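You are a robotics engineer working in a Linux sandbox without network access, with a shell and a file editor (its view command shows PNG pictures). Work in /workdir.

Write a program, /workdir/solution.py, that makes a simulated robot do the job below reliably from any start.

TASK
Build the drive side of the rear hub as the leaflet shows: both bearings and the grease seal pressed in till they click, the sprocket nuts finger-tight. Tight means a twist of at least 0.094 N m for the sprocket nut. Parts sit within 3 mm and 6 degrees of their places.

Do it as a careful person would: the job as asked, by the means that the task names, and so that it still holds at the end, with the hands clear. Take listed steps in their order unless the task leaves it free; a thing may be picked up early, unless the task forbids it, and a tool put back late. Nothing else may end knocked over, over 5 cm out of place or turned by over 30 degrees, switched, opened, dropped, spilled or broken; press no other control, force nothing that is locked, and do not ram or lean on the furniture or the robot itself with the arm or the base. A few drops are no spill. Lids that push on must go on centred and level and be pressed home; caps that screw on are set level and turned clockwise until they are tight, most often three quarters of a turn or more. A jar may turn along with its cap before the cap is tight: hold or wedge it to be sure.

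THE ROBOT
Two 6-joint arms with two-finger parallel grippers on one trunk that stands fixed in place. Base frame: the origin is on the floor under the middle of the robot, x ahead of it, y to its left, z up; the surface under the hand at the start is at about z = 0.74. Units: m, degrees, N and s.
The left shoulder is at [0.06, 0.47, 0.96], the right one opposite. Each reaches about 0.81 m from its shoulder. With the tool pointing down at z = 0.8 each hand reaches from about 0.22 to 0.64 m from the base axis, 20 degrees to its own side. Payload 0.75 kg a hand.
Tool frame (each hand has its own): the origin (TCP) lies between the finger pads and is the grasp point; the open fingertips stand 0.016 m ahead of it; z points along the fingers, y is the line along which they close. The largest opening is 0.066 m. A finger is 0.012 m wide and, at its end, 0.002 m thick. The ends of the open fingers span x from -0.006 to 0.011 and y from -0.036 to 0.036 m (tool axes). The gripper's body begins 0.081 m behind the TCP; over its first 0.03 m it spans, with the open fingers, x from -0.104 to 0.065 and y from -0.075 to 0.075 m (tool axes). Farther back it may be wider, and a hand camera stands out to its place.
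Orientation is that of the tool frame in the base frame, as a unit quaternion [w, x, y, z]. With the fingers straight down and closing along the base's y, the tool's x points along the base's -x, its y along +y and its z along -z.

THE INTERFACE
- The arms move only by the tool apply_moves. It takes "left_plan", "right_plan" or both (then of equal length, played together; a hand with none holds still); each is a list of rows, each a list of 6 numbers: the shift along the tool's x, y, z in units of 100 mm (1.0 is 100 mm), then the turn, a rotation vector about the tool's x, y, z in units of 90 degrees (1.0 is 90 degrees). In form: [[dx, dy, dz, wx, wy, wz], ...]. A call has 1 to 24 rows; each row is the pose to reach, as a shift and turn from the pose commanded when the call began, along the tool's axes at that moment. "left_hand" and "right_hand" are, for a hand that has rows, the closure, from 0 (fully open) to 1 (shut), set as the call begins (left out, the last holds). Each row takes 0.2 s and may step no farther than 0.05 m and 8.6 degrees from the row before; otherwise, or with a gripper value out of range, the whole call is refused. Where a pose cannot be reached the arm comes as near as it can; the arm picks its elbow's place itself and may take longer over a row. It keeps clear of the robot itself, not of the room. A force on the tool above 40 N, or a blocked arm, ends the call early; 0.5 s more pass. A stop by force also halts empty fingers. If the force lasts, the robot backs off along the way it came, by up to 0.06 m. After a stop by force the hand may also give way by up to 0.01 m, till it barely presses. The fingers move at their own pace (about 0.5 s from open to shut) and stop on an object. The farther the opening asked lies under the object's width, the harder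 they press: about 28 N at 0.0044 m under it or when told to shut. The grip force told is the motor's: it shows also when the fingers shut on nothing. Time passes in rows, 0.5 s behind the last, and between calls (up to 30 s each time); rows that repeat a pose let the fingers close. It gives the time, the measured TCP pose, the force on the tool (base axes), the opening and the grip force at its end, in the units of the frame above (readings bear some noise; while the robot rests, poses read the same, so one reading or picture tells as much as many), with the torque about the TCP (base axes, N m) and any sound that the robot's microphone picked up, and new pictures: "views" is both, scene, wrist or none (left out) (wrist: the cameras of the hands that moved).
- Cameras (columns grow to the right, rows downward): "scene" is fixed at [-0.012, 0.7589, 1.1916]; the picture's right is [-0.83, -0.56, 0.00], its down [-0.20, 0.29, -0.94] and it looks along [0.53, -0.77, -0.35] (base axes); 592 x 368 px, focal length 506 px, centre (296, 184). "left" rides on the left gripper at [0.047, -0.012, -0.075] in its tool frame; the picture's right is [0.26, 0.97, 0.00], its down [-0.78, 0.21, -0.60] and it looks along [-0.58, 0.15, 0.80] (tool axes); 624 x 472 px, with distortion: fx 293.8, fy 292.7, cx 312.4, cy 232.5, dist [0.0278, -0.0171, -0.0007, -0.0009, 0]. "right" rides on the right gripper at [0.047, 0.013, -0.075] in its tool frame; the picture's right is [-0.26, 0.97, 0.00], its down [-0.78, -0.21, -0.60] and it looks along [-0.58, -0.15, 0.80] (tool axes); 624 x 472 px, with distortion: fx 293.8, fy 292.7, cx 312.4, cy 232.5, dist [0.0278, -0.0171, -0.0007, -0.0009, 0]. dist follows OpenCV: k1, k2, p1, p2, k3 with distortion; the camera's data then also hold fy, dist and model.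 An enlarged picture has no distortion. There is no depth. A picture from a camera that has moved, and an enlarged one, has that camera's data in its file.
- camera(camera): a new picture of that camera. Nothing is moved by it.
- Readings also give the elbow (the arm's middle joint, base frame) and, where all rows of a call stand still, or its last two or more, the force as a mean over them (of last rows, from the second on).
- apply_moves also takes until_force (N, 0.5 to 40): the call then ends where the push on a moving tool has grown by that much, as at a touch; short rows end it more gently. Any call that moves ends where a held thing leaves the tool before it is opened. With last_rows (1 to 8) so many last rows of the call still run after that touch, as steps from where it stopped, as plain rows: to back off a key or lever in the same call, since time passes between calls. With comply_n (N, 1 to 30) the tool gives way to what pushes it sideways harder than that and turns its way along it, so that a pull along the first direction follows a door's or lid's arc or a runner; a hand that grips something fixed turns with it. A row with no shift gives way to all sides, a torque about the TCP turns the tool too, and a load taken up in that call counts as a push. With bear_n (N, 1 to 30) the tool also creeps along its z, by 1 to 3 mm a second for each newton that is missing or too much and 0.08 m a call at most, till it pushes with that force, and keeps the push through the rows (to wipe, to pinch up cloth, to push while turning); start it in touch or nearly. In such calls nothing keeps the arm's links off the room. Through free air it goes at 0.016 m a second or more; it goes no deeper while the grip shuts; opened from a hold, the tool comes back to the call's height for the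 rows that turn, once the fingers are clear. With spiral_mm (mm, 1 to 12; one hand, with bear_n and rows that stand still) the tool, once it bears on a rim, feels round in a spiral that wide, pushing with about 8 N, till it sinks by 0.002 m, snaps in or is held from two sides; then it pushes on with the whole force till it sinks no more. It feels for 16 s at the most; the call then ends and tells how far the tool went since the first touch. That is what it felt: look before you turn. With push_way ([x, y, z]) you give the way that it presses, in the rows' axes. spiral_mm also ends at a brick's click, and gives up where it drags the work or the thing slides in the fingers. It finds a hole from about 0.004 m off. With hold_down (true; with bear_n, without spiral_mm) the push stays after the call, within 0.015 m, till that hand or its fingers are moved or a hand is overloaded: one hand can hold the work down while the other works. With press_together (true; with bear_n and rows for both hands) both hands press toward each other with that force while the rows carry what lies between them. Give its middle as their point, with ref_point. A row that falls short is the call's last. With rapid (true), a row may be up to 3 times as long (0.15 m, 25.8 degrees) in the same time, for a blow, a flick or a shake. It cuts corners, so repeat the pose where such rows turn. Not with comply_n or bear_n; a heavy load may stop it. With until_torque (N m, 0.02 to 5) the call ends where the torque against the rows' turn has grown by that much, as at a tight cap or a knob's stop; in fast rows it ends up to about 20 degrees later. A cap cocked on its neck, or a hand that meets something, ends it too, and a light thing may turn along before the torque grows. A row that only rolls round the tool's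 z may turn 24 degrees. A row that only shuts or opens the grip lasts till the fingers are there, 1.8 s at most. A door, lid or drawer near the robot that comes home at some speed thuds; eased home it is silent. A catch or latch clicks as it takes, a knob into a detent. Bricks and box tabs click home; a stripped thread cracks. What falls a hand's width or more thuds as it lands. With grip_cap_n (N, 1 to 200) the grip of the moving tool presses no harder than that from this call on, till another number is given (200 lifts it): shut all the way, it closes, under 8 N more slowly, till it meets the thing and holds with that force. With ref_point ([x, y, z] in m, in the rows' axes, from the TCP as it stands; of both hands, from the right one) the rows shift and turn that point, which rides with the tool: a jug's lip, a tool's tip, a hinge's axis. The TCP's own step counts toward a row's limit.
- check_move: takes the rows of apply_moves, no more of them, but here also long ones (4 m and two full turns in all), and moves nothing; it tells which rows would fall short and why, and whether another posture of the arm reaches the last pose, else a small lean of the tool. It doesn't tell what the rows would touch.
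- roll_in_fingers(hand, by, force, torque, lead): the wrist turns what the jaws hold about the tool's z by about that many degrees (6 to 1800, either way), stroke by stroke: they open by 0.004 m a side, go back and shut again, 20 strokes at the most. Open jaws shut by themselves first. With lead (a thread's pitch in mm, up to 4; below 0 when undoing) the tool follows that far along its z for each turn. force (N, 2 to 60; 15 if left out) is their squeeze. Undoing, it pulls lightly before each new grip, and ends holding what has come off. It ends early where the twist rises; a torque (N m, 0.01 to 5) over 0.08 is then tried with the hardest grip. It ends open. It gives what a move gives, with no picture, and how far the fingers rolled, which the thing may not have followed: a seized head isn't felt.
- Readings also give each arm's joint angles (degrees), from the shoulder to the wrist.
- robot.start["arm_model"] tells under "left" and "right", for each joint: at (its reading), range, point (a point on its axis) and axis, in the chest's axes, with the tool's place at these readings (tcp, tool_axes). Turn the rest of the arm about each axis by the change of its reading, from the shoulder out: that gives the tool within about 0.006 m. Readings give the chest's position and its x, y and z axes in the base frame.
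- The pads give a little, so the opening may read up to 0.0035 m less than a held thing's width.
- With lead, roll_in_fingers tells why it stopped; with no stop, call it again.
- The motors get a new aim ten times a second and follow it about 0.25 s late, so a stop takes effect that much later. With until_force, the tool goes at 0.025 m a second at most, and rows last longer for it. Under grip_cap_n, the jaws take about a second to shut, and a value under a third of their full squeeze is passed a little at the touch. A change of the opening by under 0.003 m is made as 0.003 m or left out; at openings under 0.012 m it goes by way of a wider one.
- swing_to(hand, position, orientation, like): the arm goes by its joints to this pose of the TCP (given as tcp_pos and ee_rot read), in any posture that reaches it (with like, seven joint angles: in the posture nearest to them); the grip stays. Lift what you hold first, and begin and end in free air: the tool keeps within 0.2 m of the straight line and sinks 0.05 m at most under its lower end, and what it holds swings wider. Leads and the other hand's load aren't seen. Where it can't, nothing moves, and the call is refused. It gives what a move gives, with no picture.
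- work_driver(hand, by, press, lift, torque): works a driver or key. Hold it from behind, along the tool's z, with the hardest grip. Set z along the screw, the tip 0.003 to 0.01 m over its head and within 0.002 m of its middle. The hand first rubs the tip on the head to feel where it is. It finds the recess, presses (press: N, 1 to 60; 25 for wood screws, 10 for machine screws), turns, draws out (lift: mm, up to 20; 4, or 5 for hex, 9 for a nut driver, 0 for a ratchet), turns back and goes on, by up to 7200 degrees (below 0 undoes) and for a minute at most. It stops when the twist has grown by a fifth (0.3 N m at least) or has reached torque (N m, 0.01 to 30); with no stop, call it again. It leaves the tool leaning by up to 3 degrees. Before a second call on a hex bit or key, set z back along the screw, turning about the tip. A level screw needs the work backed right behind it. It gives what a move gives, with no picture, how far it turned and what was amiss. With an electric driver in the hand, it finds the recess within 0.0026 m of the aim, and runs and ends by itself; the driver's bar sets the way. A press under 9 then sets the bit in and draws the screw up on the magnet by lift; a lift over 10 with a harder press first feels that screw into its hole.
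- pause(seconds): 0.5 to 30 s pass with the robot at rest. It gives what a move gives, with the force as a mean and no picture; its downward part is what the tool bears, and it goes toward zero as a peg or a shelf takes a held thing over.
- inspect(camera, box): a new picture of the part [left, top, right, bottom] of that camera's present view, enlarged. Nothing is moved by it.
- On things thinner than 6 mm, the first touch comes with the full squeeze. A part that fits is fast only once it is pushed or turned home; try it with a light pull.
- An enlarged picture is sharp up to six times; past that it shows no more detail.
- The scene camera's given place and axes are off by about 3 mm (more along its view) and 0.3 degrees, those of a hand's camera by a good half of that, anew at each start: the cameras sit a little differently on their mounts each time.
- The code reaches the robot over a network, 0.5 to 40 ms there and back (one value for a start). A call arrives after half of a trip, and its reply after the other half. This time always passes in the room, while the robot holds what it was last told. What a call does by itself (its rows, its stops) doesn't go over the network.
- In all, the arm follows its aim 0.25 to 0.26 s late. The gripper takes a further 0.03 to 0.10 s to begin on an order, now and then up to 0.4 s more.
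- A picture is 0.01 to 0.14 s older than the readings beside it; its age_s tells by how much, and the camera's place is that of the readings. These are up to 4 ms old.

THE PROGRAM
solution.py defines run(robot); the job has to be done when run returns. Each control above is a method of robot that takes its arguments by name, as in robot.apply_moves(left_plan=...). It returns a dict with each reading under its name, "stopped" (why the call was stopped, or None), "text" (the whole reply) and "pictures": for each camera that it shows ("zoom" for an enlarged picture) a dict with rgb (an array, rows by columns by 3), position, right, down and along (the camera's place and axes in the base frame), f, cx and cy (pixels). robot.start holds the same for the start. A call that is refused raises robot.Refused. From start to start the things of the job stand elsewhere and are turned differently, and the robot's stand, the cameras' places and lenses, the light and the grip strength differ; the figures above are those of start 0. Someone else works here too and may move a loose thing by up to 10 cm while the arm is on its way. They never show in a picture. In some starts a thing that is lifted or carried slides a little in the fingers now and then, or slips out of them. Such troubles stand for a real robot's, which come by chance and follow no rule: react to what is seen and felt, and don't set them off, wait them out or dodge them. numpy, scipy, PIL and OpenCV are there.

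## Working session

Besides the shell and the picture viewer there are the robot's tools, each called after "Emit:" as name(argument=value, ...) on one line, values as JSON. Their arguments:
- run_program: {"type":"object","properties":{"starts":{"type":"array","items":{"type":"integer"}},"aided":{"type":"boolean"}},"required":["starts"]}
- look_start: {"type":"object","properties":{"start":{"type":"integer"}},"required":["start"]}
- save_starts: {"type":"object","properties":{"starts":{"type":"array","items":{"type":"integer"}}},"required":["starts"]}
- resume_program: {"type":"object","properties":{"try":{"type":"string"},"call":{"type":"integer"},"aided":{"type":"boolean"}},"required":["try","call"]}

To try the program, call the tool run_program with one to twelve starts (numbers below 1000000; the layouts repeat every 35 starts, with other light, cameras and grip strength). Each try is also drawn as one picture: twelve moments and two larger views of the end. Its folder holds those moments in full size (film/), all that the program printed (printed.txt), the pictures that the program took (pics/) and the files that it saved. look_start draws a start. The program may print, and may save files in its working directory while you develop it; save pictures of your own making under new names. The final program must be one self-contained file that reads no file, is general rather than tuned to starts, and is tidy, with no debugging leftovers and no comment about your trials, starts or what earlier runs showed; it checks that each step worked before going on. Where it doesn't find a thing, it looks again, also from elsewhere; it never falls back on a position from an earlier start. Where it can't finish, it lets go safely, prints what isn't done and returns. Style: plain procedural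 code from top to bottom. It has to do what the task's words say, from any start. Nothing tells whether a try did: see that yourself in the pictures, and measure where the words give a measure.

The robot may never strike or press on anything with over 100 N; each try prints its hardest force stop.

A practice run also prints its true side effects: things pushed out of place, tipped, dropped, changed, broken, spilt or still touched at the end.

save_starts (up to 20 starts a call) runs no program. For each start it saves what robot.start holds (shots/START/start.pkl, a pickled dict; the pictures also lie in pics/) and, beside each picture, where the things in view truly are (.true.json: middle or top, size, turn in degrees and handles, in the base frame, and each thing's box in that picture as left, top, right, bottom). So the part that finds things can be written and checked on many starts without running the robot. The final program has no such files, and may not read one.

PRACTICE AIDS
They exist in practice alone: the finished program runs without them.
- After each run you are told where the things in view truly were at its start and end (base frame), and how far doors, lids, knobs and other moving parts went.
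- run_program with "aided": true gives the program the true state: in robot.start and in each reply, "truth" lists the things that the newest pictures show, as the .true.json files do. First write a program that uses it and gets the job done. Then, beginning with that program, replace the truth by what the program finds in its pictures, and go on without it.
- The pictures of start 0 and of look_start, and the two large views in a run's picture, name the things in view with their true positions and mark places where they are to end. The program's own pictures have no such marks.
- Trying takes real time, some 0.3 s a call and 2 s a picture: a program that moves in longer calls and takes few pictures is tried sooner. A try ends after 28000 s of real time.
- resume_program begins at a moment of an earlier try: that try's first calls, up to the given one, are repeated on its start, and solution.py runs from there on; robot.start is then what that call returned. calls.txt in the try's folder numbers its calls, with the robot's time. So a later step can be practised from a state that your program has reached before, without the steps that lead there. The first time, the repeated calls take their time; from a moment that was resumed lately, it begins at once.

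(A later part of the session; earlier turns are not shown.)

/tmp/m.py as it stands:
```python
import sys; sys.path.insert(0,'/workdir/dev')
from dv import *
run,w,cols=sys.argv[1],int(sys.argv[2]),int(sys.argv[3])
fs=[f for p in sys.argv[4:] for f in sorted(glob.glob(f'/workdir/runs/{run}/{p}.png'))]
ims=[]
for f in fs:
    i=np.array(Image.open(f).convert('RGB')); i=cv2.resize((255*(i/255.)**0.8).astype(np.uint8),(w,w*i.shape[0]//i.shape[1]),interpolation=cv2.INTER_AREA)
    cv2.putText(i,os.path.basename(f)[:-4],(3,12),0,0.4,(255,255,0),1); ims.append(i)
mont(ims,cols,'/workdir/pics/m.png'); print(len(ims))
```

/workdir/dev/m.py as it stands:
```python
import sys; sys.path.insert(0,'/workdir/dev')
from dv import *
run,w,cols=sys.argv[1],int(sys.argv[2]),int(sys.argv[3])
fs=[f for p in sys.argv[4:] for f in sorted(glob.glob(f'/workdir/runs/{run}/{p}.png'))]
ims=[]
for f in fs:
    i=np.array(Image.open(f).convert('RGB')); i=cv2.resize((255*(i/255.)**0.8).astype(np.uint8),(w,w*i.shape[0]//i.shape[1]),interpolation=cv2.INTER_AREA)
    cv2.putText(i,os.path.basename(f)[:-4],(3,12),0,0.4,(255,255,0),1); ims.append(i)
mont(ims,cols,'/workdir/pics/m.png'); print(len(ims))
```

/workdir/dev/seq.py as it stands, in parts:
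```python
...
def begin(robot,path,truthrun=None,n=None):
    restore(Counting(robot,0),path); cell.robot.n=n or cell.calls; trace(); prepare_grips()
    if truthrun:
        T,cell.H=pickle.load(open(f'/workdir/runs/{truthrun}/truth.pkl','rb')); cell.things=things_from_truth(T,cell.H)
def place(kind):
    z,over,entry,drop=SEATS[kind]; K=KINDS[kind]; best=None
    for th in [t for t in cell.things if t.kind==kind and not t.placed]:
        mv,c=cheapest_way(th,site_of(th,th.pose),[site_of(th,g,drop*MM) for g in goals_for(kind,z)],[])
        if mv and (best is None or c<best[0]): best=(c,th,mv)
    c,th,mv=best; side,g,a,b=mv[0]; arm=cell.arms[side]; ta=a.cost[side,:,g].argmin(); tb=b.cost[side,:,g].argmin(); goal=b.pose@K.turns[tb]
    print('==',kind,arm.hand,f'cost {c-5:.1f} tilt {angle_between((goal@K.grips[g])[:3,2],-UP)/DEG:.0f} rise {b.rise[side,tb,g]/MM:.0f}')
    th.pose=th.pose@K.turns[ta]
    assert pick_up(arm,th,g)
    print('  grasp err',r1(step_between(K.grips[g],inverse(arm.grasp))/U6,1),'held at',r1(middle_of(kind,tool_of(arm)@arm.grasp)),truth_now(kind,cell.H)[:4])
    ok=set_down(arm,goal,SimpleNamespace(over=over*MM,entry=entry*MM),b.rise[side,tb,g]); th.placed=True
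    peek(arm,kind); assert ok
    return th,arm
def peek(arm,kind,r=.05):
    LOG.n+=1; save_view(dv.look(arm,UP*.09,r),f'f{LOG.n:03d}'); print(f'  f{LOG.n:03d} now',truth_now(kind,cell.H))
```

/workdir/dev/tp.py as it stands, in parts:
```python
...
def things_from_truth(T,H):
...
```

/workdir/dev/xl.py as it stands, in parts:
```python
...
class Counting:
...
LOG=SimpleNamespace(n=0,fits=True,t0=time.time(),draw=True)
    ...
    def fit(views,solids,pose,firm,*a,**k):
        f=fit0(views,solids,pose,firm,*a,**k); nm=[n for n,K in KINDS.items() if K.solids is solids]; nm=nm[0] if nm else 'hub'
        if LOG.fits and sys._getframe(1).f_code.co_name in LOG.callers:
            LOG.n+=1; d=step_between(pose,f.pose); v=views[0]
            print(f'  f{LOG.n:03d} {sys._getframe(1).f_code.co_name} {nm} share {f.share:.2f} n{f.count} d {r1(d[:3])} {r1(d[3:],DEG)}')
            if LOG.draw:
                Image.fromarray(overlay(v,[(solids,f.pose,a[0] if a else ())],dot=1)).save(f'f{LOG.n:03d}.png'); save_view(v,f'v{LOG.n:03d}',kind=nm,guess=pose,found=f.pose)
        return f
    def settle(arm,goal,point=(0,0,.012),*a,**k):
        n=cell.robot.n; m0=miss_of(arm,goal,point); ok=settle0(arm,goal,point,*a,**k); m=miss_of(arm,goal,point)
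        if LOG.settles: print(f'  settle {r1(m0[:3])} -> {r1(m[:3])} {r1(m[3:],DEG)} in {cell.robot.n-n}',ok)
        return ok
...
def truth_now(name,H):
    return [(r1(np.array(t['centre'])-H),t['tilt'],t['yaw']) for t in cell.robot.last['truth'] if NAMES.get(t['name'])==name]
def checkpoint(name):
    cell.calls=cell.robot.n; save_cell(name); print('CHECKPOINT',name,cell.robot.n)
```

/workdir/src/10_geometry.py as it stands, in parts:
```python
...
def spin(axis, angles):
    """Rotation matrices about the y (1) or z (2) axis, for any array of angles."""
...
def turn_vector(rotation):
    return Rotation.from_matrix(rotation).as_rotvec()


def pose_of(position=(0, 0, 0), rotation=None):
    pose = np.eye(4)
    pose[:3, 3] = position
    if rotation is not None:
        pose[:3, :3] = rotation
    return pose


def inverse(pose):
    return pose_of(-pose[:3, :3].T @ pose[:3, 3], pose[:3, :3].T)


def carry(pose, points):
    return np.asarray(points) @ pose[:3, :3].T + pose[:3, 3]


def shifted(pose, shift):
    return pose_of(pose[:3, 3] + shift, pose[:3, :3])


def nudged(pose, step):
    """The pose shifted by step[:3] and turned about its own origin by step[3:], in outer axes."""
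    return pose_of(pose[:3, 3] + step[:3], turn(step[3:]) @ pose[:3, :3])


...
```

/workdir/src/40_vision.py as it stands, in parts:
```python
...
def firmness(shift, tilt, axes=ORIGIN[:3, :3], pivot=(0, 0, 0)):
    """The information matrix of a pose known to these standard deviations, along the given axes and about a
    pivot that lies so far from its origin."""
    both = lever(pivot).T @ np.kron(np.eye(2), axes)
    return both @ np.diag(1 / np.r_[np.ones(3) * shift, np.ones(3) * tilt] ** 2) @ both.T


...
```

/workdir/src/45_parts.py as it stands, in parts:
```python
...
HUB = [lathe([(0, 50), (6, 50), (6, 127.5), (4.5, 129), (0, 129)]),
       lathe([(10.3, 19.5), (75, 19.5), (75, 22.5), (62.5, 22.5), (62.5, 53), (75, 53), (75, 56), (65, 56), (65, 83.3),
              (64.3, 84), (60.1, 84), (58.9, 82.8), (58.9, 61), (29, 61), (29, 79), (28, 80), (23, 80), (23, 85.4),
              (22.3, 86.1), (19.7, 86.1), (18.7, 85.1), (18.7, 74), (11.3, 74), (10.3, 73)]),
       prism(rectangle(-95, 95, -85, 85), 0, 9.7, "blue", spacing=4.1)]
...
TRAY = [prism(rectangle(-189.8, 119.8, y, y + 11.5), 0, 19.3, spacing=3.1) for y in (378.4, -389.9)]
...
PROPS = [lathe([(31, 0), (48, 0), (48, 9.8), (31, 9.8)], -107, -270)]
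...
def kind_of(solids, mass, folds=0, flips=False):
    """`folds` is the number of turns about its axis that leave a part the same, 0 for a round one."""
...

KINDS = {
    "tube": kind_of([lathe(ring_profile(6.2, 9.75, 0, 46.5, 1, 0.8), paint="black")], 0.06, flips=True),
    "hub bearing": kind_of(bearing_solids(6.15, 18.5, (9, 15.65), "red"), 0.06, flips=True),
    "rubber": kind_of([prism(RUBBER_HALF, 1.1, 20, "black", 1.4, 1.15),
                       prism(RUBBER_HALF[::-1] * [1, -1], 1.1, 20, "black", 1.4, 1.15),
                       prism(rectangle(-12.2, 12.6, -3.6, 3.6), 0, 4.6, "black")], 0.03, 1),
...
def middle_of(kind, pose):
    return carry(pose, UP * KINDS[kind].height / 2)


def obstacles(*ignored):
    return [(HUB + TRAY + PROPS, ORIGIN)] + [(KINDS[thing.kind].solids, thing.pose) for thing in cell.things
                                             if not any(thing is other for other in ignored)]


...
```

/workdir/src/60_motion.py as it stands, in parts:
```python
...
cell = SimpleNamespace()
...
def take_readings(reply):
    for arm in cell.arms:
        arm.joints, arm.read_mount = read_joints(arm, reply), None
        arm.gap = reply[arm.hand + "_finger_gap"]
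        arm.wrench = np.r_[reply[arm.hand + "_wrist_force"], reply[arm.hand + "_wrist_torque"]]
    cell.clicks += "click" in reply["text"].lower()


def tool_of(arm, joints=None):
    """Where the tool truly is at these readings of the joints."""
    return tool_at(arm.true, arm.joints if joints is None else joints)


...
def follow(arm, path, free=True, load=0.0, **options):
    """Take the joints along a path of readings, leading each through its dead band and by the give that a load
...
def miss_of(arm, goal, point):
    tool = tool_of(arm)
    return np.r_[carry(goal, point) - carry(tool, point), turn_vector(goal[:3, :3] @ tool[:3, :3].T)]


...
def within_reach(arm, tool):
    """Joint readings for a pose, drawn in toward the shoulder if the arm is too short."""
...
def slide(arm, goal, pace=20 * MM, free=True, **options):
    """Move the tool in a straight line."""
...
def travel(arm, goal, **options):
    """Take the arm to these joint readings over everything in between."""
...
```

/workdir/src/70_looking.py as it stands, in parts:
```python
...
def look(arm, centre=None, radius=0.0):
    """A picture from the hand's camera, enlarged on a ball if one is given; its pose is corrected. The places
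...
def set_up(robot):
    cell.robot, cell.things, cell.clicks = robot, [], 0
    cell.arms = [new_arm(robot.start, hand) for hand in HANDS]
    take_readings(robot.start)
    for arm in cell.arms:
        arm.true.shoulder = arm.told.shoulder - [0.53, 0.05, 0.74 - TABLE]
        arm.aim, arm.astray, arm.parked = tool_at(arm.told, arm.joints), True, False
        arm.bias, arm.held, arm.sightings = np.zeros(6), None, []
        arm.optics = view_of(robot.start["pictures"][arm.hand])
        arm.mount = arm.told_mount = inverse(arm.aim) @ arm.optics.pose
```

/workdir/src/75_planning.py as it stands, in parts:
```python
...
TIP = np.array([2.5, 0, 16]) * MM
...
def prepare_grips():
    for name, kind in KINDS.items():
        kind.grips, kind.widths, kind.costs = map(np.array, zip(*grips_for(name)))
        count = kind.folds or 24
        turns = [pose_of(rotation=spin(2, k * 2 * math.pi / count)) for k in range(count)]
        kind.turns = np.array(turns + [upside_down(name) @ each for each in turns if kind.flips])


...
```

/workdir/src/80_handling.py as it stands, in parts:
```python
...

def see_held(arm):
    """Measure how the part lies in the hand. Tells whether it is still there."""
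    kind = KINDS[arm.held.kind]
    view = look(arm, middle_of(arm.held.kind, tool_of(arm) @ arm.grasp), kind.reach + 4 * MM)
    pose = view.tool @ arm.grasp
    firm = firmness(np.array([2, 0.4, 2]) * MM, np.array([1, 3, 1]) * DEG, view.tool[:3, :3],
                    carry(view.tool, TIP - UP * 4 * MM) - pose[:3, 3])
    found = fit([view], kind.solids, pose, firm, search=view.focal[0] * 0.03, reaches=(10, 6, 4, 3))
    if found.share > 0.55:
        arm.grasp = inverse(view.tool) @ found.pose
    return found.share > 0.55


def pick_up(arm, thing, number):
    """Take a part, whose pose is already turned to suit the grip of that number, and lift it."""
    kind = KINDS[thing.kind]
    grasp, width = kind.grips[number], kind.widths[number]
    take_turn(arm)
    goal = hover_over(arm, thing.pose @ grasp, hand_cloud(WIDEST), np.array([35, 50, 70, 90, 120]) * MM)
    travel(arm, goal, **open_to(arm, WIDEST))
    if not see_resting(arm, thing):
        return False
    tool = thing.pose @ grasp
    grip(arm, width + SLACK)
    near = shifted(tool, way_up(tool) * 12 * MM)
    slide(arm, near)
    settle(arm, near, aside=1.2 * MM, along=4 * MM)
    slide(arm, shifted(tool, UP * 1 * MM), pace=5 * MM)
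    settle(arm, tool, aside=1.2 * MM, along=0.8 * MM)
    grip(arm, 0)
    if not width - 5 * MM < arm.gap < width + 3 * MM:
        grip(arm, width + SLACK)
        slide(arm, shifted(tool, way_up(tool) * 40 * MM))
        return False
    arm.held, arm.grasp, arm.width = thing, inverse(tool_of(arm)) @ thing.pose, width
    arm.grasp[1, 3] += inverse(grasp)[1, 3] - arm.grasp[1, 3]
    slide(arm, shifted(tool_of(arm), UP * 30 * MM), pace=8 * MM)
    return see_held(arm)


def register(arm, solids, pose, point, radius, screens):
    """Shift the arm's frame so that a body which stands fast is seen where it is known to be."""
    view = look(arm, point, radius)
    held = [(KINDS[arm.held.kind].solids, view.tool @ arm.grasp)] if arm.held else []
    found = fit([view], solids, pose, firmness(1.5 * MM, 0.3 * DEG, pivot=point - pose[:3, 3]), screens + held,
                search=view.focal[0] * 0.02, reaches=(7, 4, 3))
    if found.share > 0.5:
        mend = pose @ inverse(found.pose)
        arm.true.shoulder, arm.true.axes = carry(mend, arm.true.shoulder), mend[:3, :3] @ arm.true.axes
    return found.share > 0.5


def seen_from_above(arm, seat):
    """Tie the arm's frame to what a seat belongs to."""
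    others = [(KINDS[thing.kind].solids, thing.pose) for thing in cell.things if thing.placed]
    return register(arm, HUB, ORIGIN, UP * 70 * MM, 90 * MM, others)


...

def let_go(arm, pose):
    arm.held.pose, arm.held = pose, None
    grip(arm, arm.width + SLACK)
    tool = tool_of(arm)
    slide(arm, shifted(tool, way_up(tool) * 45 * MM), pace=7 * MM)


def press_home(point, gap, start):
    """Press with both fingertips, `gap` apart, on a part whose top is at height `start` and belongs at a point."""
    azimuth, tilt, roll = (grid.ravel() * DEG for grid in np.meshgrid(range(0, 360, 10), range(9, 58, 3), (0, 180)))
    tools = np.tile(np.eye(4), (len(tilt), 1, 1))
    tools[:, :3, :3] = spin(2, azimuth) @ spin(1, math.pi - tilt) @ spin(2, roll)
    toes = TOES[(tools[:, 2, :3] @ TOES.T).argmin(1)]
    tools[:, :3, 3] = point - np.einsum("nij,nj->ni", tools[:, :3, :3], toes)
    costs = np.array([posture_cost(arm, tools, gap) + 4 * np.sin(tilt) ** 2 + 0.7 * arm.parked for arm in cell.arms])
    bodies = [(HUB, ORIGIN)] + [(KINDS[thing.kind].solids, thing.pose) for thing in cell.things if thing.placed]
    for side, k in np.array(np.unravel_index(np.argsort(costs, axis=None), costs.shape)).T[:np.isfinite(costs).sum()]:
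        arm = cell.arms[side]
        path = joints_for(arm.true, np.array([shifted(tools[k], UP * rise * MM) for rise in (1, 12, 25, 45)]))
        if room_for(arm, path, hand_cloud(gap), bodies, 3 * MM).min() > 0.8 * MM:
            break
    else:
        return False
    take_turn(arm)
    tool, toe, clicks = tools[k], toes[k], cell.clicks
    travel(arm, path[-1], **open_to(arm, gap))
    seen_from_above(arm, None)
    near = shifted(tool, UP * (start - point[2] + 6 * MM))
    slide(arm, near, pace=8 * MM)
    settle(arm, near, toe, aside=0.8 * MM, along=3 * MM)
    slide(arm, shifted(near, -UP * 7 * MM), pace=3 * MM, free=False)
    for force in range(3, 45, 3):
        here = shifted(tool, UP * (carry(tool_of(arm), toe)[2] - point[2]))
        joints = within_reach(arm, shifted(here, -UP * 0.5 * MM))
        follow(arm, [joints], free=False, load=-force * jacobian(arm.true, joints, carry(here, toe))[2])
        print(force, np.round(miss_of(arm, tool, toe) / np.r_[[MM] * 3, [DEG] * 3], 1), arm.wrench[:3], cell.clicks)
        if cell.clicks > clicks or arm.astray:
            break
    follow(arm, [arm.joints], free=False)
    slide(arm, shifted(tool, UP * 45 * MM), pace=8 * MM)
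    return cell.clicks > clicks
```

```bash
cd /workdir
python3 - <<'E'
p='src/45_parts.py'; s=open(p).read()
s=s.replace('''KINDS = {
''','''KINDS = {
    "hub": kind_of(HUB, 1.0, 1),
''')
s=s.replace('''    return [(HUB + TRAY + PROPS, ORIGIN)] + [(KINDS[thing.kind].solids, thing.pose) for thing in cell.things
                                             if not any(thing is other for other in ignored)]
''','''    return [(TRAY + PROPS, ORIGIN)] + [(KINDS[thing.kind].solids, thing.pose) for thing in cell.things
                                       if not any(thing is other for other in ignored)]
''')
open(p,'w').write(s)
p='src/70_looking.py'; s=open(p).read()
s=s.replace('''    cell.robot, cell.things, cell.clicks = robot, [], 0
''','''    cell.robot, cell.clicks = robot, 0
    cell.hub = SimpleNamespace(kind="hub", pose=ORIGIN, placed=True)
    cell.things = [cell.hub]
''')
open(p,'w').write(s)
p='src/75_planning.py'; s=open(p).read()
s=s.replace('''    for name, kind in KINDS.items():
        kind.grips,''','''    for name in set(KINDS) - {"hub", "driver"}:
        kind = KINDS[name]
        kind.grips,''')
open(p,'w').write(s)

p='src/80_handling.py'; s=open(p).read()
a=s.index('def see_held'); b=s.index('def pick_up')
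s=s[:a]+'''def see_held(arm):
    """Measure how the part lies in the hand, in which it may have swung. Tells whether it is still there."""
    kind = KINDS[arm.held.kind]
    view = look(arm, middle_of(arm.held.kind, tool_of(arm) @ arm.grasp), kind.reach + 5 * MM)
    pinch, best = TIP - UP * 4 * MM, None
    for swing in np.array([0, 10, -10, 22, -22, 36, -36]) * DEG:
        pose = view.tool @ pose_of(pinch, spin(1, swing)) @ pose_of(-pinch) @ arm.grasp
        firm = firmness(np.array([2, 0.5, 2]) * MM, np.array([1.5, 5, 1.5]) * DEG, view.tool[:3, :3],
                        carry(view.tool, pinch) - pose[:3, 3])
        found = fit([view], kind.solids, pose, firm, search=view.focal[0] * 0.035, reaches=(12, 7, 4, 3))
        best = found if best is None or found.share > best.share + 0.03 else best
        if best.share > 0.82:
            break
    if best.share > 0.55:
        arm.grasp = inverse(view.tool) @ best.pose
    return best.share > 0.55


'''+s[b:]
a=s.index('def register'); b=s.index('def let_go')
s=s[:a]+'''def register(arm, base, point):
    """Shift the arm's frame so that a point of the hub or the carrier is where it is known to be, and note how
    that body is turned."""
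    kind = KINDS[base.kind]
    view = look(arm, carry(base.pose, UP * 0.6 * kind.height), 80 * MM)
    if arm.held:
        arm.held.pose = view.tool @ arm.grasp
    firm = firmness(3 * MM, np.array([0.3, 0.3, 1.5]) * DEG, pivot=point - base.pose[:3, 3])
    found = fit([view], kind.solids, base.pose, firm, obstacles(base), search=view.focal[0] * 0.035, reaches=(7, 4, 3))
    if found.share > 0.5:
        turned = turn_vector(found.pose[:3, :3] @ base.pose[:3, :3].T)[2]
        spot = carry(inverse(base.pose), point)
        base.pose = nudged(base.pose, np.r_[np.zeros(5), turned])
        arm.true.shoulder = arm.true.shoulder + carry(base.pose, spot) - carry(found.pose, spot)
    return found.share > 0.5


def set_down(arm, base, place, seat, release):
    """Lower the held part toward its place on a base, work it in past the seat's entry with a twist, and let go
    `release` above that place."""
    thing = arm.held
    foot = carry(inverse(place), np.r_[middle_of(thing.kind, place)[:2], carry(place, KINDS[thing.kind].skin)[:, 2].min()])

    def spot():
        return carry(base.pose @ place, foot)

    def tool_for(rise, twist=0.0):
        return pose_of(spot() + UP * rise, spin(2, twist)) @ pose_of(-spot()) @ base.pose @ place @ inverse(arm.grasp)

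    def rise_now():
        return carry(tool_of(arm) @ arm.grasp, foot)[2] - spot()[2]

    def hover(rise, aside, along):
        settle(arm, tool_for(rise), carry(arm.grasp, foot), aside, along)

    def work_down(rise, rows):
        rises = np.linspace(rise_now(), rise, rows + 1)[1:]
        twists = seat.twist * np.sin(np.arange(1, rows + 1) * 60 * DEG)
        follow(arm, [within_reach(arm, tool_for(*row)) for row in zip(rises, twists)], free=False)

    over, entry = seat.over - spot()[2], seat.entry - spot()[2]
    depth = min(entry - release, 6 * MM)
    travel(arm, within_reach(arm, tool_for(over + 16 * MM)))
    for attempt in range(5):
        hover(max(rise_now(), over + 8 * MM) if attempt == 0 else entry + 8 * MM, 1.5 * MM, 4 * MM)
        register(arm, base, spot() + UP * entry)
        if not see_held(arm):
            return False
        if rise_now() > entry + 20 * MM:
            hover(over + 6 * MM, 1 * MM, 3 * MM)
            slide(arm, tool_for(entry + 8 * MM), pace=5 * MM)
            register(arm, base, spot() + UP * entry)
        hover(entry + 3 * MM, 0.7 * MM, 1.6 * MM)
        slide(arm, tool_for(entry - 1 * MM), pace=2 * MM, free=False)
        for extra in (1.5 * MM, 4 * MM):
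            if rise_now() > entry - 0.7 * depth:
                work_down(entry - depth - extra, 12)
        see_held(arm)
        print('   in', np.round((carry(tool_of(arm) @ arm.grasp, foot) - spot() - UP * entry) / MM, 1), round(depth / MM, 1))
        if rise_now() < entry - 0.6 * depth:
            break
        slide(arm, tool_for(entry + 9 * MM), pace=5 * MM, free=False)
    else:
        return False
    for extra in (-3 * MM, 1 * MM):
        if rise_now() > release + 4 * MM:
            work_down(release - extra, 6 * math.ceil((rise_now() - release) / (14 * MM)))
    print('   rise', round(rise_now() / MM, 1), round(release / MM, 1))
    let_go(arm, base.pose @ place)
    return True


'''+s[b:]
s=s.replace("    seen_from_above(arm, None)\n","    register(arm, base, point)\n").replace("def press_home(point, gap, start):","def press_home(base, point, gap, start):")
s=s.replace("bodies = [(HUB, ORIGIN)] + [(KINDS","bodies = [(KINDS")
open(p,'w').write(s)

p='dev/seq.py'; s=open(p).read()
s=s.replace("SEATS={","TW={'rubber':3,'carrier':2,'sprocket':1.5}\nSEATS={")
s=s.replace("cell.things=things_from_truth(T,cell.H)\n","cell.things=things_from_truth(T,cell.H)\n    if not any(t.kind=='hub' for t in cell.things): cell.hub=SimpleNamespace(kind='hub',pose=ORIGIN,placed=True); cell.things.append(cell.hub)\n")
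s=s.replace("ok=set_down(arm,goal,SimpleNamespace(over=over*MM,entry=entry*MM),b.rise[side,tb,g])","base=base_of(kind); ok=set_down(arm,base,inverse(base.pose)@goal,SimpleNamespace(over=over*MM,entry=entry*MM,twist=TW.get(kind,7)*DEG),b.rise[side,tb,g])")
s+='''def base_of(kind):
    return [t for t in cell.things if t.kind=='carrier'][0] if kind in('carrier bearing','seal','sprocket','nut') else cell.hub
'''
open(p,'w').write(s)
E
cat > solution.py <<'E'
import sys; sys.path.insert(0,'/workdir/dev')
from seq import *
def run(robot):
    begin(robot,'024_start0/tube'); LOG.settles=LOG.grips=False
    th,arm=place('hub bearing'); checkpoint('brg')
    z=truth_now('hub bearing',cell.H)[0][0][2]
    print(press_home(cell.hub,UP*.086,28*MM,(z+7)*MM)); peek(arm,'hub bearing'); checkpoint('pressed')
E
```

```text
(no output)
```

Emit:
resume_program(try="024_start0", call=110, aided=true)

```text
start 0: the program ran to its end; ended at 186 s after 45 calls; force stops 1, the hardest at 48 N; side effects: none; picture: runs/030_start0/film.png
truly, at the start (base frame, m): distance tube middle [0.63, 0.356, 0.772], turned -63.0 degrees; sealing ring middle [0.6, 0.3, 0.765], turned -90.0 degrees; cush rubber middle [0.46, 0.147, 0.759], turned 121.0 degrees; cush rubber middle [0.473, 0.337, 0.759], turned -98.0 degrees; cush rubber middle [0.503, 0.24, 0.759], turned 101.0 degrees; cush rubber middle [0.393, 0.245, 0.759], turned 92.0 degrees; flanged sleeve middle [0.356, 0.146, 0.756], turned -144.0 degrees; sprocket carrier middle [0.575, -0.185, 0.769], turned -90.0 degrees; axle collar middle [0.346, 0.085, 0.759], turned 138.0 degrees; rear sprocket middle [0.423, -0.27, 0.762], turned -90.0 degrees; hub bearing middle [0.643, 0.251, 0.755], turned 49.0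 degrees; carrier bearing middle [0.657, -0.305, 0.753], turned -119.0 degrees; grease seal middle [0.517, -0.301, 0.753], turned 2.0 degrees; sprocket nut middle [0.404, 0.067, 0.754], turned -90.0 degrees; sprocket nut middle [0.351, -0.093, 0.754], turned -132.0 degrees; sprocket nut middle [0.561, 0.16, 0.754], turned -86.0 degrees
truly, at the end (base frame, m): distance tube middle [0.53, 0.001, 0.798], turned -138.0 degrees; sealing ring middle [0.6, 0.3, 0.765], turned -90.0 degrees; cush rubber middle [0.46, 0.147, 0.759], turned 121.0 degrees; cush rubber middle [0.473, 0.337, 0.759], turned -98.0 degrees; cush rubber middle [0.503, 0.24, 0.759], turned 101.0 degrees; cush rubber middle [0.393, 0.245, 0.759], turned 92.0 degrees; flanged sleeve middle [0.356, 0.146, 0.756], turned -144.0 degrees; sprocket carrier middle [0.575, -0.185, 0.769], turned -90.0 degrees; axle collar middle [0.346, 0.085, 0.759], turned 138.0 degrees; rear sprocket middle [0.423, -0.27, 0.762], turned -90.0 degrees; hub bearing middle [0.53, 0.0, 0.828], turned 30.0 degrees; carrier bearing middle [0.657, -0.305, 0.753], turned -119.0 degrees; grease seal middle [0.517, -0.301, 0.753], turned 2.0 degrees; sprocket nut middle [0.404, 0.067, 0.754], turned -90.0 degrees; sprocket nut middle [0.351, -0.093, 0.754], turned -132.0 degrees; sprocket nut middle [0.561, 0.16, 0.754], turned -86.0 degrees
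== hub bearing left cost 2.7 tilt 36 rise 12
  f001 see_resting hub bearing share 0.97 n498 d [-0.6, 1.4, 2.0] [-0.2, -0.1, -0.0]
  f002 see_held hub bearing share 0.99 n435 d [0.3, -0.4, 0.1] [0.1, -0.2, 0.0]
  grasp err [-0.3, -0.0, -1.0, -0.0, -0.1, 0.4] held at [113.3, 253.0, 35.9] [([114.0, 252.0, 34.0], 0, 49.0)]
  f003 register hub share 0.89 n647 d [-0.5, 0.8, -0.1] [0.1, -0.1, 0.1]
  f004 see_held hub bearing share 0.95 n434 d [-0.0, 0.0, 0.0] [0.1, 0.1, 0.0]
  f005 see_held hub bearing share 0.94 n435 d [-0.1, 0.1, -0.0] [0.4, 0.4, 0.0]
   in [ -0.2   0.1 -10.7] 6.0
   rise 13.0 12.0
  f006 now [([0.0, 0.0, 80.0], 0, 35.0)]
CHECKPOINT brg 137
  f007 register hub share 0.93 n968 d [-0.0, 0.3, -0.1] [0.1, -0.0, -0.1]
3 [ 1.1 -0.7 -0.6 -0.6 -0.   0.3] [ 2.6 -4.1 -1.5] 0
6 [ 1.1 -1.2 -0.5 -0.6  0.1  0.4] [-2.1  0.7 12.5] 0
9 [ 0.9 -1.2 -0.5 -1.   0.1  0.6] [-8.5  6.  12.7] 0
12 [ 1.4 -1.9 -0.6 -1.3  0.2  0.5] [ 4.4 -6.1  9.9] 0
15 [ 1.6 -2.6 -0.6 -1.5  0.4  0.9] [ 9.3 -9.  20.9] 0
  !! 147 apply_moves heard: snap
18 [ 1.8 -2.8  0.2 -1.6  0.3  0.2] [-0.2 -2.3 21.5] 0
21 [ 2.2 -3.3  0.  -2.   0.2  0.3] [-5.8  4.  22.9] 0
24 [ 2.1 -3.9 -0.  -2.3  0.4  0.4] [ 5.5 -7.7 30.3] 0
27 [ 2.3 -4.2 -0.1 -2.4  0.3  0.4] [ 12.4 -14.5  34.2] 0
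30 [ 2.6 -4.8 -0.2 -2.8  0.3  0.2] [  7.2 -10.   35. ] 0
  !! 152 apply_moves stopped in row 1 (left hand): the force on the tool passed its limit at 48 N (the readings are from after the stop); the commanded pose is now the measured one
33 [ 2.8 -4.   0.5 -3.   0.3 -0. ] [ 1.3 -1.3  2.3] 0
False
  f008 now [([0.0, 0.0, 79.0], 0, 30.0)]
CHECKPOINT pressed 155
```

```bash
cd /workdir
python3 - <<'E'
p='src/60_motion.py'; s=open(p).read()
s=s.replace('''    cell.clicks += "click" in reply["text"].lower()''','''    cell.clicks += any(line.startswith("heard") and ("snap" in line or "click" in line)
                       for line in reply["text"].splitlines())''')
open(p,'w').write(s)
p='src/80_handling.py'; s=open(p).read()
s=s.replace("for force in range(3, 45, 3):","for force in range(6, 28, 3):")
s=s.replace("        print(force, np.round(miss_of(arm, tool, toe) / np.r_[[MM] * 3, [DEG] * 3], 1), arm.wrench[:3], cell.clicks)\n","")
s=s.replace("    follow(arm, [arm.joints], free=False)\n    slide(arm, shifted(tool, UP * 45","    print('   pressed', force, np.round(miss_of(arm, tool, toe) / np.r_[[MM] * 3, [DEG] * 3], 1))\n    follow(arm, [arm.joints], free=False)\n    slide(arm, shifted(tool, UP * 45")
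open(p,'w').write(s)
p='dev/seq.py'; s=open(p).read()
s=s.replace("def peek(arm,kind,r=.05):","def peek(arm,kind,r=.07):")
open(p,'w').write(s)
E
cat > solution.py <<'E'
import sys; sys.path.insert(0,'/workdir/dev')
from seq import *
def run(robot):
    begin(robot,'030_start0/brg'); LOG.settles=LOG.grips=False
    print(press_home(cell.hub,UP*.086,28*MM,87*MM)); checkpoint('pressed')
    for k in range(4): place('rubber'); checkpoint(f'rubber{k}')
E
```

```text
(no output)
```

Emit:
resume_program(try="030_start0", call=137, aided=true)

```text
start 0: the program crashed; ended at 316 s after 102 calls; force stops 0; side effects: hub rubber is still touched; picture: runs/031_start0/film.png
truly, at the start (base frame, m): distance tube middle [0.63, 0.356, 0.772], turned -63.0 degrees; sealing ring middle [0.6, 0.3, 0.765], turned -90.0 degrees; cush rubber middle [0.46, 0.147, 0.759], turned 121.0 degrees; cush rubber middle [0.473, 0.337, 0.759], turned -98.0 degrees; cush rubber middle [0.503, 0.24, 0.759], turned 101.0 degrees; cush rubber middle [0.393, 0.245, 0.759], turned 92.0 degrees; flanged sleeve middle [0.356, 0.146, 0.756], turned -144.0 degrees; sprocket carrier middle [0.575, -0.185, 0.769], turned -90.0 degrees; axle collar middle [0.346, 0.085, 0.759], turned 138.0 degrees; rear sprocket middle [0.423, -0.27, 0.762], turned -90.0 degrees; hub bearing middle [0.643, 0.251, 0.755], turned 49.0 degrees; carrier bearing middle [0.657, -0.305, 0.753], turned -119.0 degrees; grease seal middle [0.517, -0.301, 0.753], turned 2.0 degrees; sprocket nut middle [0.404, 0.067, 0.754], turned -90.0 degrees; sprocket nut middle [0.351, -0.093, 0.754], turned -132.0 degrees; sprocket nut middle [0.561, 0.16, 0.754], turned -86.0 degrees
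truly, at the end (base frame, m): distance tube middle [0.53, 0.0, 0.798], turned -138.0 degrees; sealing ring middle [0.6, 0.3, 0.765], turned -90.0 degrees; cush rubber middle [0.53, 0.044, 0.819], turned 89.0 degrees; cush rubber middle [0.473, 0.337, 0.759], turned -98.0 degrees; cush rubber middle [0.574, 0.002, 0.829], turned 13.0 degrees; cush rubber middle [0.487, 0.0, 0.819], turned -180.0 degrees; flanged sleeve middle [0.356, 0.146, 0.756], turned -144.0 degrees; sprocket carrier middle [0.575, -0.185, 0.769], turned -90.0 degrees; axle collar middle [0.346, 0.085, 0.759], turned 138.0 degrees; rear sprocket middle [0.423, -0.27, 0.762], turned -90.0 degrees; hub bearing middle [0.531, 0.0, 0.828], turned 33.0 degrees; carrier bearing middle [0.657, -0.305, 0.753], turned -119.0 degrees; grease seal middle [0.517, -0.301, 0.753], turned 2.0 degrees; sprocket nut middle [0.404, 0.067, 0.754], turned -90.0 degrees; sprocket nut middle [0.351, -0.093, 0.754], turned -132.0 degrees; sprocket nut middle [0.561, 0.16, 0.754], turned -86.0 degrees
1, 0.0, -0.0] [0.1, -0.4, 0.1]
  f043 see_held rubber share 0.78 n311 d [-0.6, 2.9, -3.5] [9.7, 0.9, -0.6]
  f044 see_held rubber share 0.79 n311 d [0.9, -3.6, 2.7] [-9.9, -1.8, 1.0]
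  f045 see_held rubber share 0.45 n325 d [-1.8, 0.8, -3.0] [3.8, 2.9, -1.5]
  f046 see_held rubber share 0.38 n309 d [0.5, -3.3, 3.5] [-6.3, -0.7, -0.2]
  f047 see_held rubber share 0.26 n303 d [-0.6, 1.5, -2.8] [2.6, 1.1, 1.1]
  f048 see_held rubber share 0.22 n289 d [2.1, -2.1, 0.9] [-5.5, -3.2, 0.5]
  !! 213 apply_moves stopped in row 1 (left hand): the held thing left the tool; the commanded pose is now the measured one
  f049 register hub share 0.90 n666 d [0.9, -0.3, 1.5] [-0.5, 0.1, 0.1]
  f050 see_held rubber share 0.18 n277 d [3.3, -3.4, 0.7] [-3.3, -2.6, 1.8]
  f051 see_held rubber share 0.16 n274 d [1.8, 0.3, -0.6] [-3.8, -1.2, 3.6]
  f052 see_held rubber share 0.25 n258 d [5.1, -1.1, -3.0] [4.8, -5.4, 3.7]
  f053 see_held rubber share 0.18 n266 d [1.2, 0.5, -3.7] [6.2, 0.1, 1.5]
  f054 see_held rubber share 0.32 n242 d [5.3, 0.1, -0.8] [-1.0, -6.3, 3.5]
  f055 see_held rubber share 0.12 n265 d [1.9, 1.9, -3.8] [0.8, 0.6, 3.2]
  f056 see_held rubber share 0.35 n239 d [6.1, -2.6, 1.8] [-5.9, -8.1, 4.4]
   in [-4.7  4.9 14.2] 6.0
  f057 register hub share 0.89 n686 d [-0.3, 0.7, -0.4] [-0.3, 0.1, -0.2]
  f058 see_held rubber share 0.13 n267 d [2.7, -4.1, -1.6] [-0.6, -0.6, 2.7]
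  f059 see_held rubber share 0.20 n261 d [4.6, -5.2, 1.8] [-5.8, -1.9, 5.1]
  f060 see_held rubber share 0.24 n257 d [4.2, -2.7, -0.3] [-1.6, -2.8, 5.5]
  f061 see_held rubber share 0.17 n264 d [3.1, -0.5, 2.3] [-0.4, 0.1, 4.8]
  f062 see_held rubber share 0.14 n247 d [1.8, -2.7, -1.7] [-2.0, -1.9, 1.4]
  f063 see_held rubber share 0.09 n259 d [2.4, -1.2, -0.7] [0.7, 1.1, 3.1]
  f064 see_held rubber share 0.22 n192 d [1.6, 0.7, -0.3] [3.0, -1.8, 0.1]
  f065 now [([0.0, 44.0, 70.0], 0, 89.0), ([-57.0, 337.0, 10.0], 0, -98.0), ([44.0, 2.0, 80.0], 46, 13.0), ([-43.0, 0.0, 70.0], 0, -180.0)]
Traceback (most recent call last):
  File "solution.py", line 6, in run
    for k in range(4): place('rubber'); checkpoint(f'rubber{k}')
                       ~~~~~^^^^^^^^^^
  File "/workdir/dev/seq.py", line 21, in place
    peek(arm,kind); assert ok
                           ^^
AssertionError
```

```bash
cd /workdir; grep -v 'see_held' runs/031_start0/printed.txt | cut -c1-150 | head -40; grep see_held runs/031_start0/printed.txt | awk '{printf "%s:%s ",$1,$5}'; python3 dev/m.py 031_start0 400 4 f002 f003 f005 f006 f007 f008 f009 'f01[4-6]' f03[01] f065
```

```text
  f001 register hub share 0.92 n956 d [0.2, 0.2, -0.1] [0.1, -0.1, -0.1]
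  !! 148 apply_moves heard: snap
   pressed 15 [ 1.3 -2.2  0.1 -1.4  0.5  0.3]
True
CHECKPOINT pressed 150
== rubber left cost 3.0 tilt 33 rise 14
  f002 see_resting rubber share 0.96 n379 d [-0.1, -1.1, 1.6] [0.0, -0.2, -0.2]
  grasp err [-0.6, 0.9, 1.3, 0.0, 2.3, 4.0] held at [-68.4, 145.7, 41.3] [([-68.0, 147.0, 41.0], 1, 116.0), ([-57.0, 337.0, 10.0], 0, -98.0), ([-27.0,
  f005 register hub share 0.94 n671 d [0.3, -0.9, 0.4] [0.0, -0.2, -0.1]
   in [-0.5  1.1 -5.6] 6.0
   rise 17.4 14.0
  f008 now [([-1.0, 44.0, 70.0], 0, 89.0), ([-57.0, 337.0, 10.0], 0, -98.0), ([-27.0, 240.0, 10.0], 0, 101.0), ([-137.0, 245.0, 10.0], 0, 92.0)]
CHECKPOINT rubber0 170
== rubber left cost 3.3 tilt 36 rise 14
  f009 see_resting rubber share 0.97 n399 d [1.7, 1.0, 1.4] [0.2, -0.1, 0.0]
  grasp err [-0.9, -0.9, 1.6, -0.1, 1.4, -3.5] held at [-137.2, 245.2, 41.0] [([-1.0, 44.0, 70.0], 0, 89.0), ([-57.0, 337.0, 10.0], 0, -98.0), ([-27.0
  f017 register hub share 0.91 n709 d [0.7, 1.1, -0.1] [0.0, -0.1, 0.1]
   in [ -0.3   0.2 -10.2] 6.0
   rise 12.8 14.0
  f032 now [([-1.0, 44.0, 70.0], 0, 89.0), ([-57.0, 337.0, 10.0], 0, -98.0), ([-27.0, 240.0, 10.0], 0, 101.0), ([-44.0, 1.0, 70.0], 0, -180.0)]
CHECKPOINT rubber1 193
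== rubber left cost 6.4 tilt 42 rise 14
  f033 see_resting rubber share 0.99 n377 d [-0.9, -1.3, 1.9] [0.1, -0.2, -0.3]
  grasp err [2.1, 1.8, 1.7, -0.9, 4.6, -6.4] held at [-26.5, 239.9, 39.6] [([-1.0, 44.0, 70.0], 0, 89.0), ([-57.0, 337.0, 10.0], 0, -98.0), ([-26.0, 2
  f041 register hub share 0.90 n667 d [0.8, -5.6, 0.7] [-0.5, 0.3, -0.6]
  !! 213 apply_moves stopped in row 1 (left hand): the held thing left the tool; the commanded pose is now the measured one
  f049 register hub share 0.90 n666 d [0.9, -0.3, 1.5] [-0.5, 0.1, 0.1]
   in [-4.7  4.9 14.2] 6.0
  f057 register hub share 0.89 n686 d [-0.3, 0.7, -0.4] [-0.3, 0.1, -0.2]
  f065 now [([0.0, 44.0, 70.0], 0, 89.0), ([-57.0, 337.0, 10.0], 0, -98.0), ([44.0, 2.0, 80.0], 46, 13.0), ([-43.0, 0.0, 70.0], 0, -180.0)]
Traceback (most recent call last):
  File "solution.py", line 6, in run
    for k in range(4): place('rubber'); checkpoint(f'rubber{k}')
                       ~~~~~^^^^^^^^^^
  File "/workdir/dev/seq.py", line 21, in place
    peek(arm,kind); assert ok
f003:0.72 f004:0.84 f006:0.88 f007:0.83 f010:0.81 f011:0.81 f012:0.82 f013:0.79 f014:0.70 f015:0.41 f016:0.32 f018:0.80 f019:0.79 f020:0.81 f021:0.45 f022:0.47 f023:0.38 f024:0.42 f025:0.82 f026:0.80 f027:0.77 f028:0.68 f029:0.58 f030:0.36 f031:0.39 f034:0.77 f035:0.41 f036:0.65 f037:0.34 f038:0.49 f039:0.30 f040:0.24 f042:0.78 f043:0.78 f044:0.79 f045:0.45 f046:0.38 f047:0.26 f048:0.22 f050:0.18 f051:0.16 f052:0.25 f053:0.18 f054:0.32 f055:0.12 f056:0.35 f058:0.13 f059:0.20 f060:0.24 f061:0.17 f062:0.14 f063:0.09 f064:0.22 13
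```

View /workdir/pics/m.png

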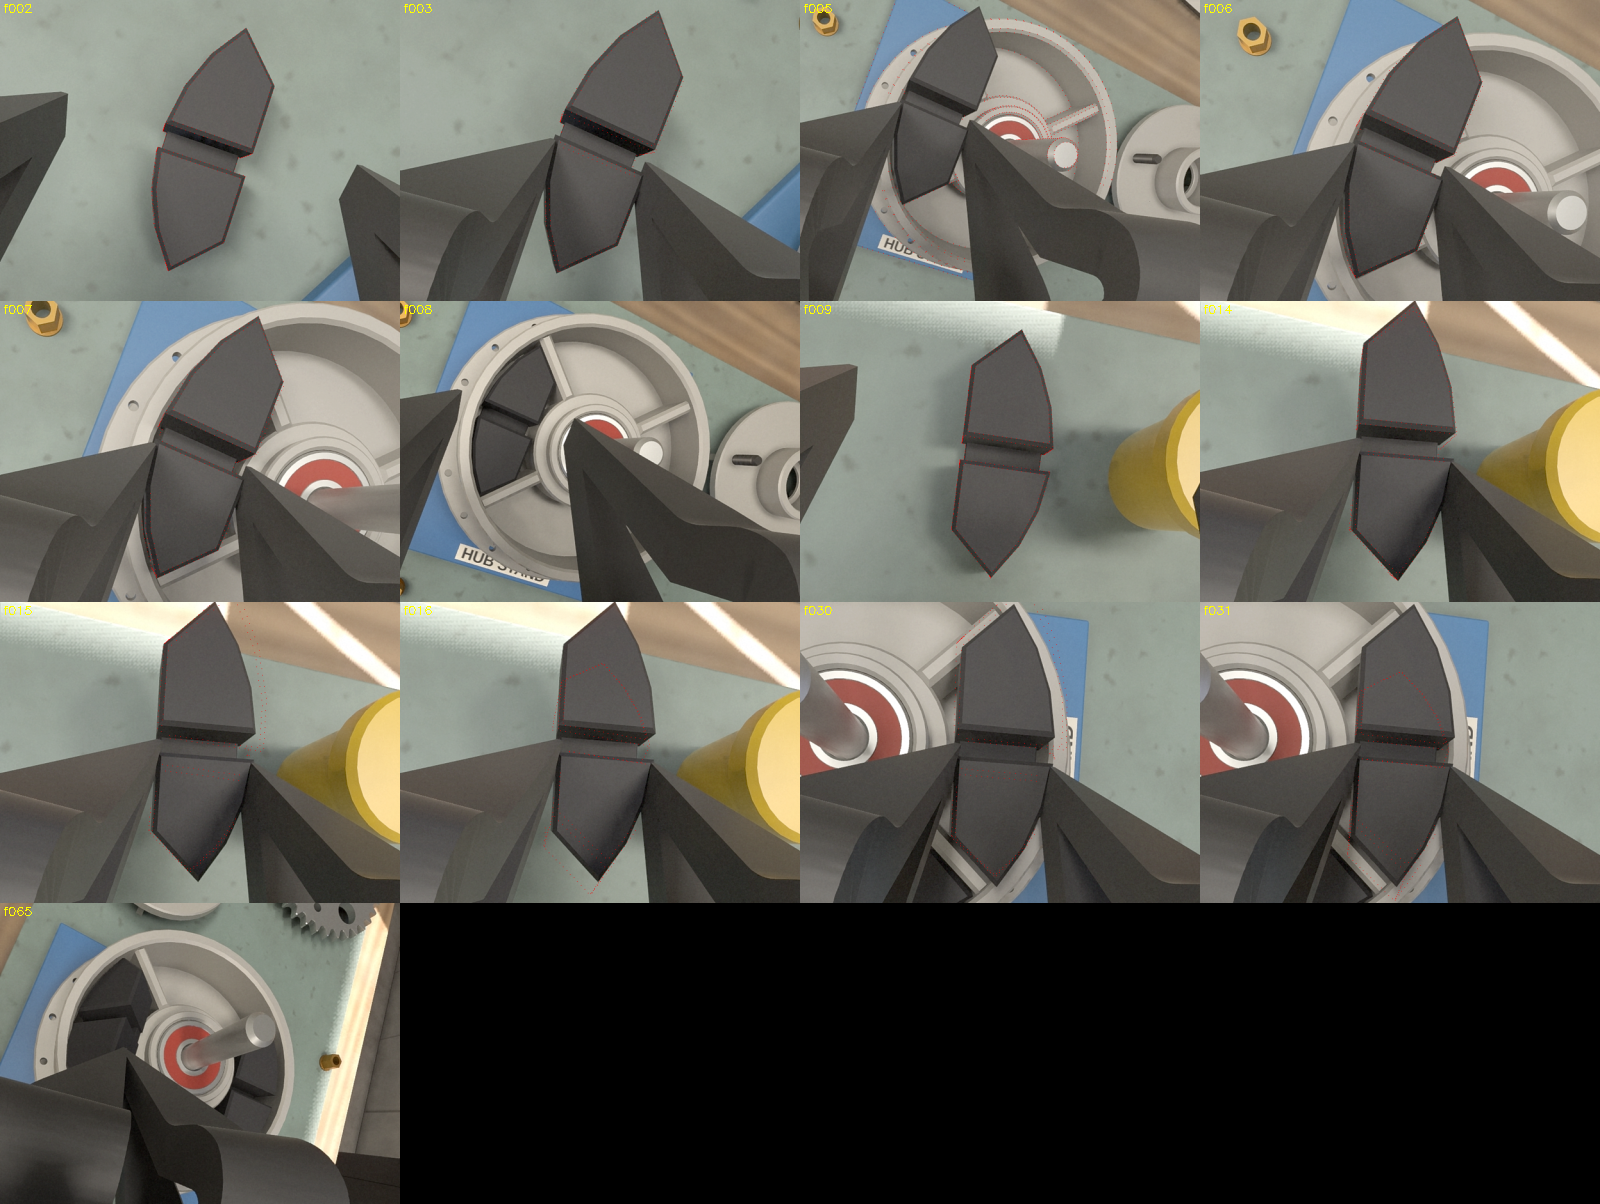

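```bash
cd /workdir; sed -n '200,216p' runs/031_start0/calls.txt | tr '\n' ';'; ls runs/031_start0/film; python3 dev/m.py 031_start0 520 3 f033 f034 f041 f042 f049 f057
```

```text
200 260.9 s apply_moves;201 261.6 s apply_moves;202 262.5 s apply_moves;203 263.8 s apply_moves;204 263.8 s inspect;205 270.9 s apply_moves;206 275.1 s apply_moves;207 278.8 s apply_moves;208 279.6 s apply_moves;209 279.6 s inspect;210 280.2 s inspect;211 283.7 s apply_moves;212 284.4 s apply_moves;213 286.4 s apply_moves;214 287.7 s apply_moves;215 287.7 s inspect;216 289.0 s apply_moves;00_137s.png
01_144s.png
02_162s.png
03_172s.png
04_181s.png
05_204s.png
06_217s.png
07_246s.png
08_259s.png
09_275s.png
10_306s.png
11_316s.png
6
```

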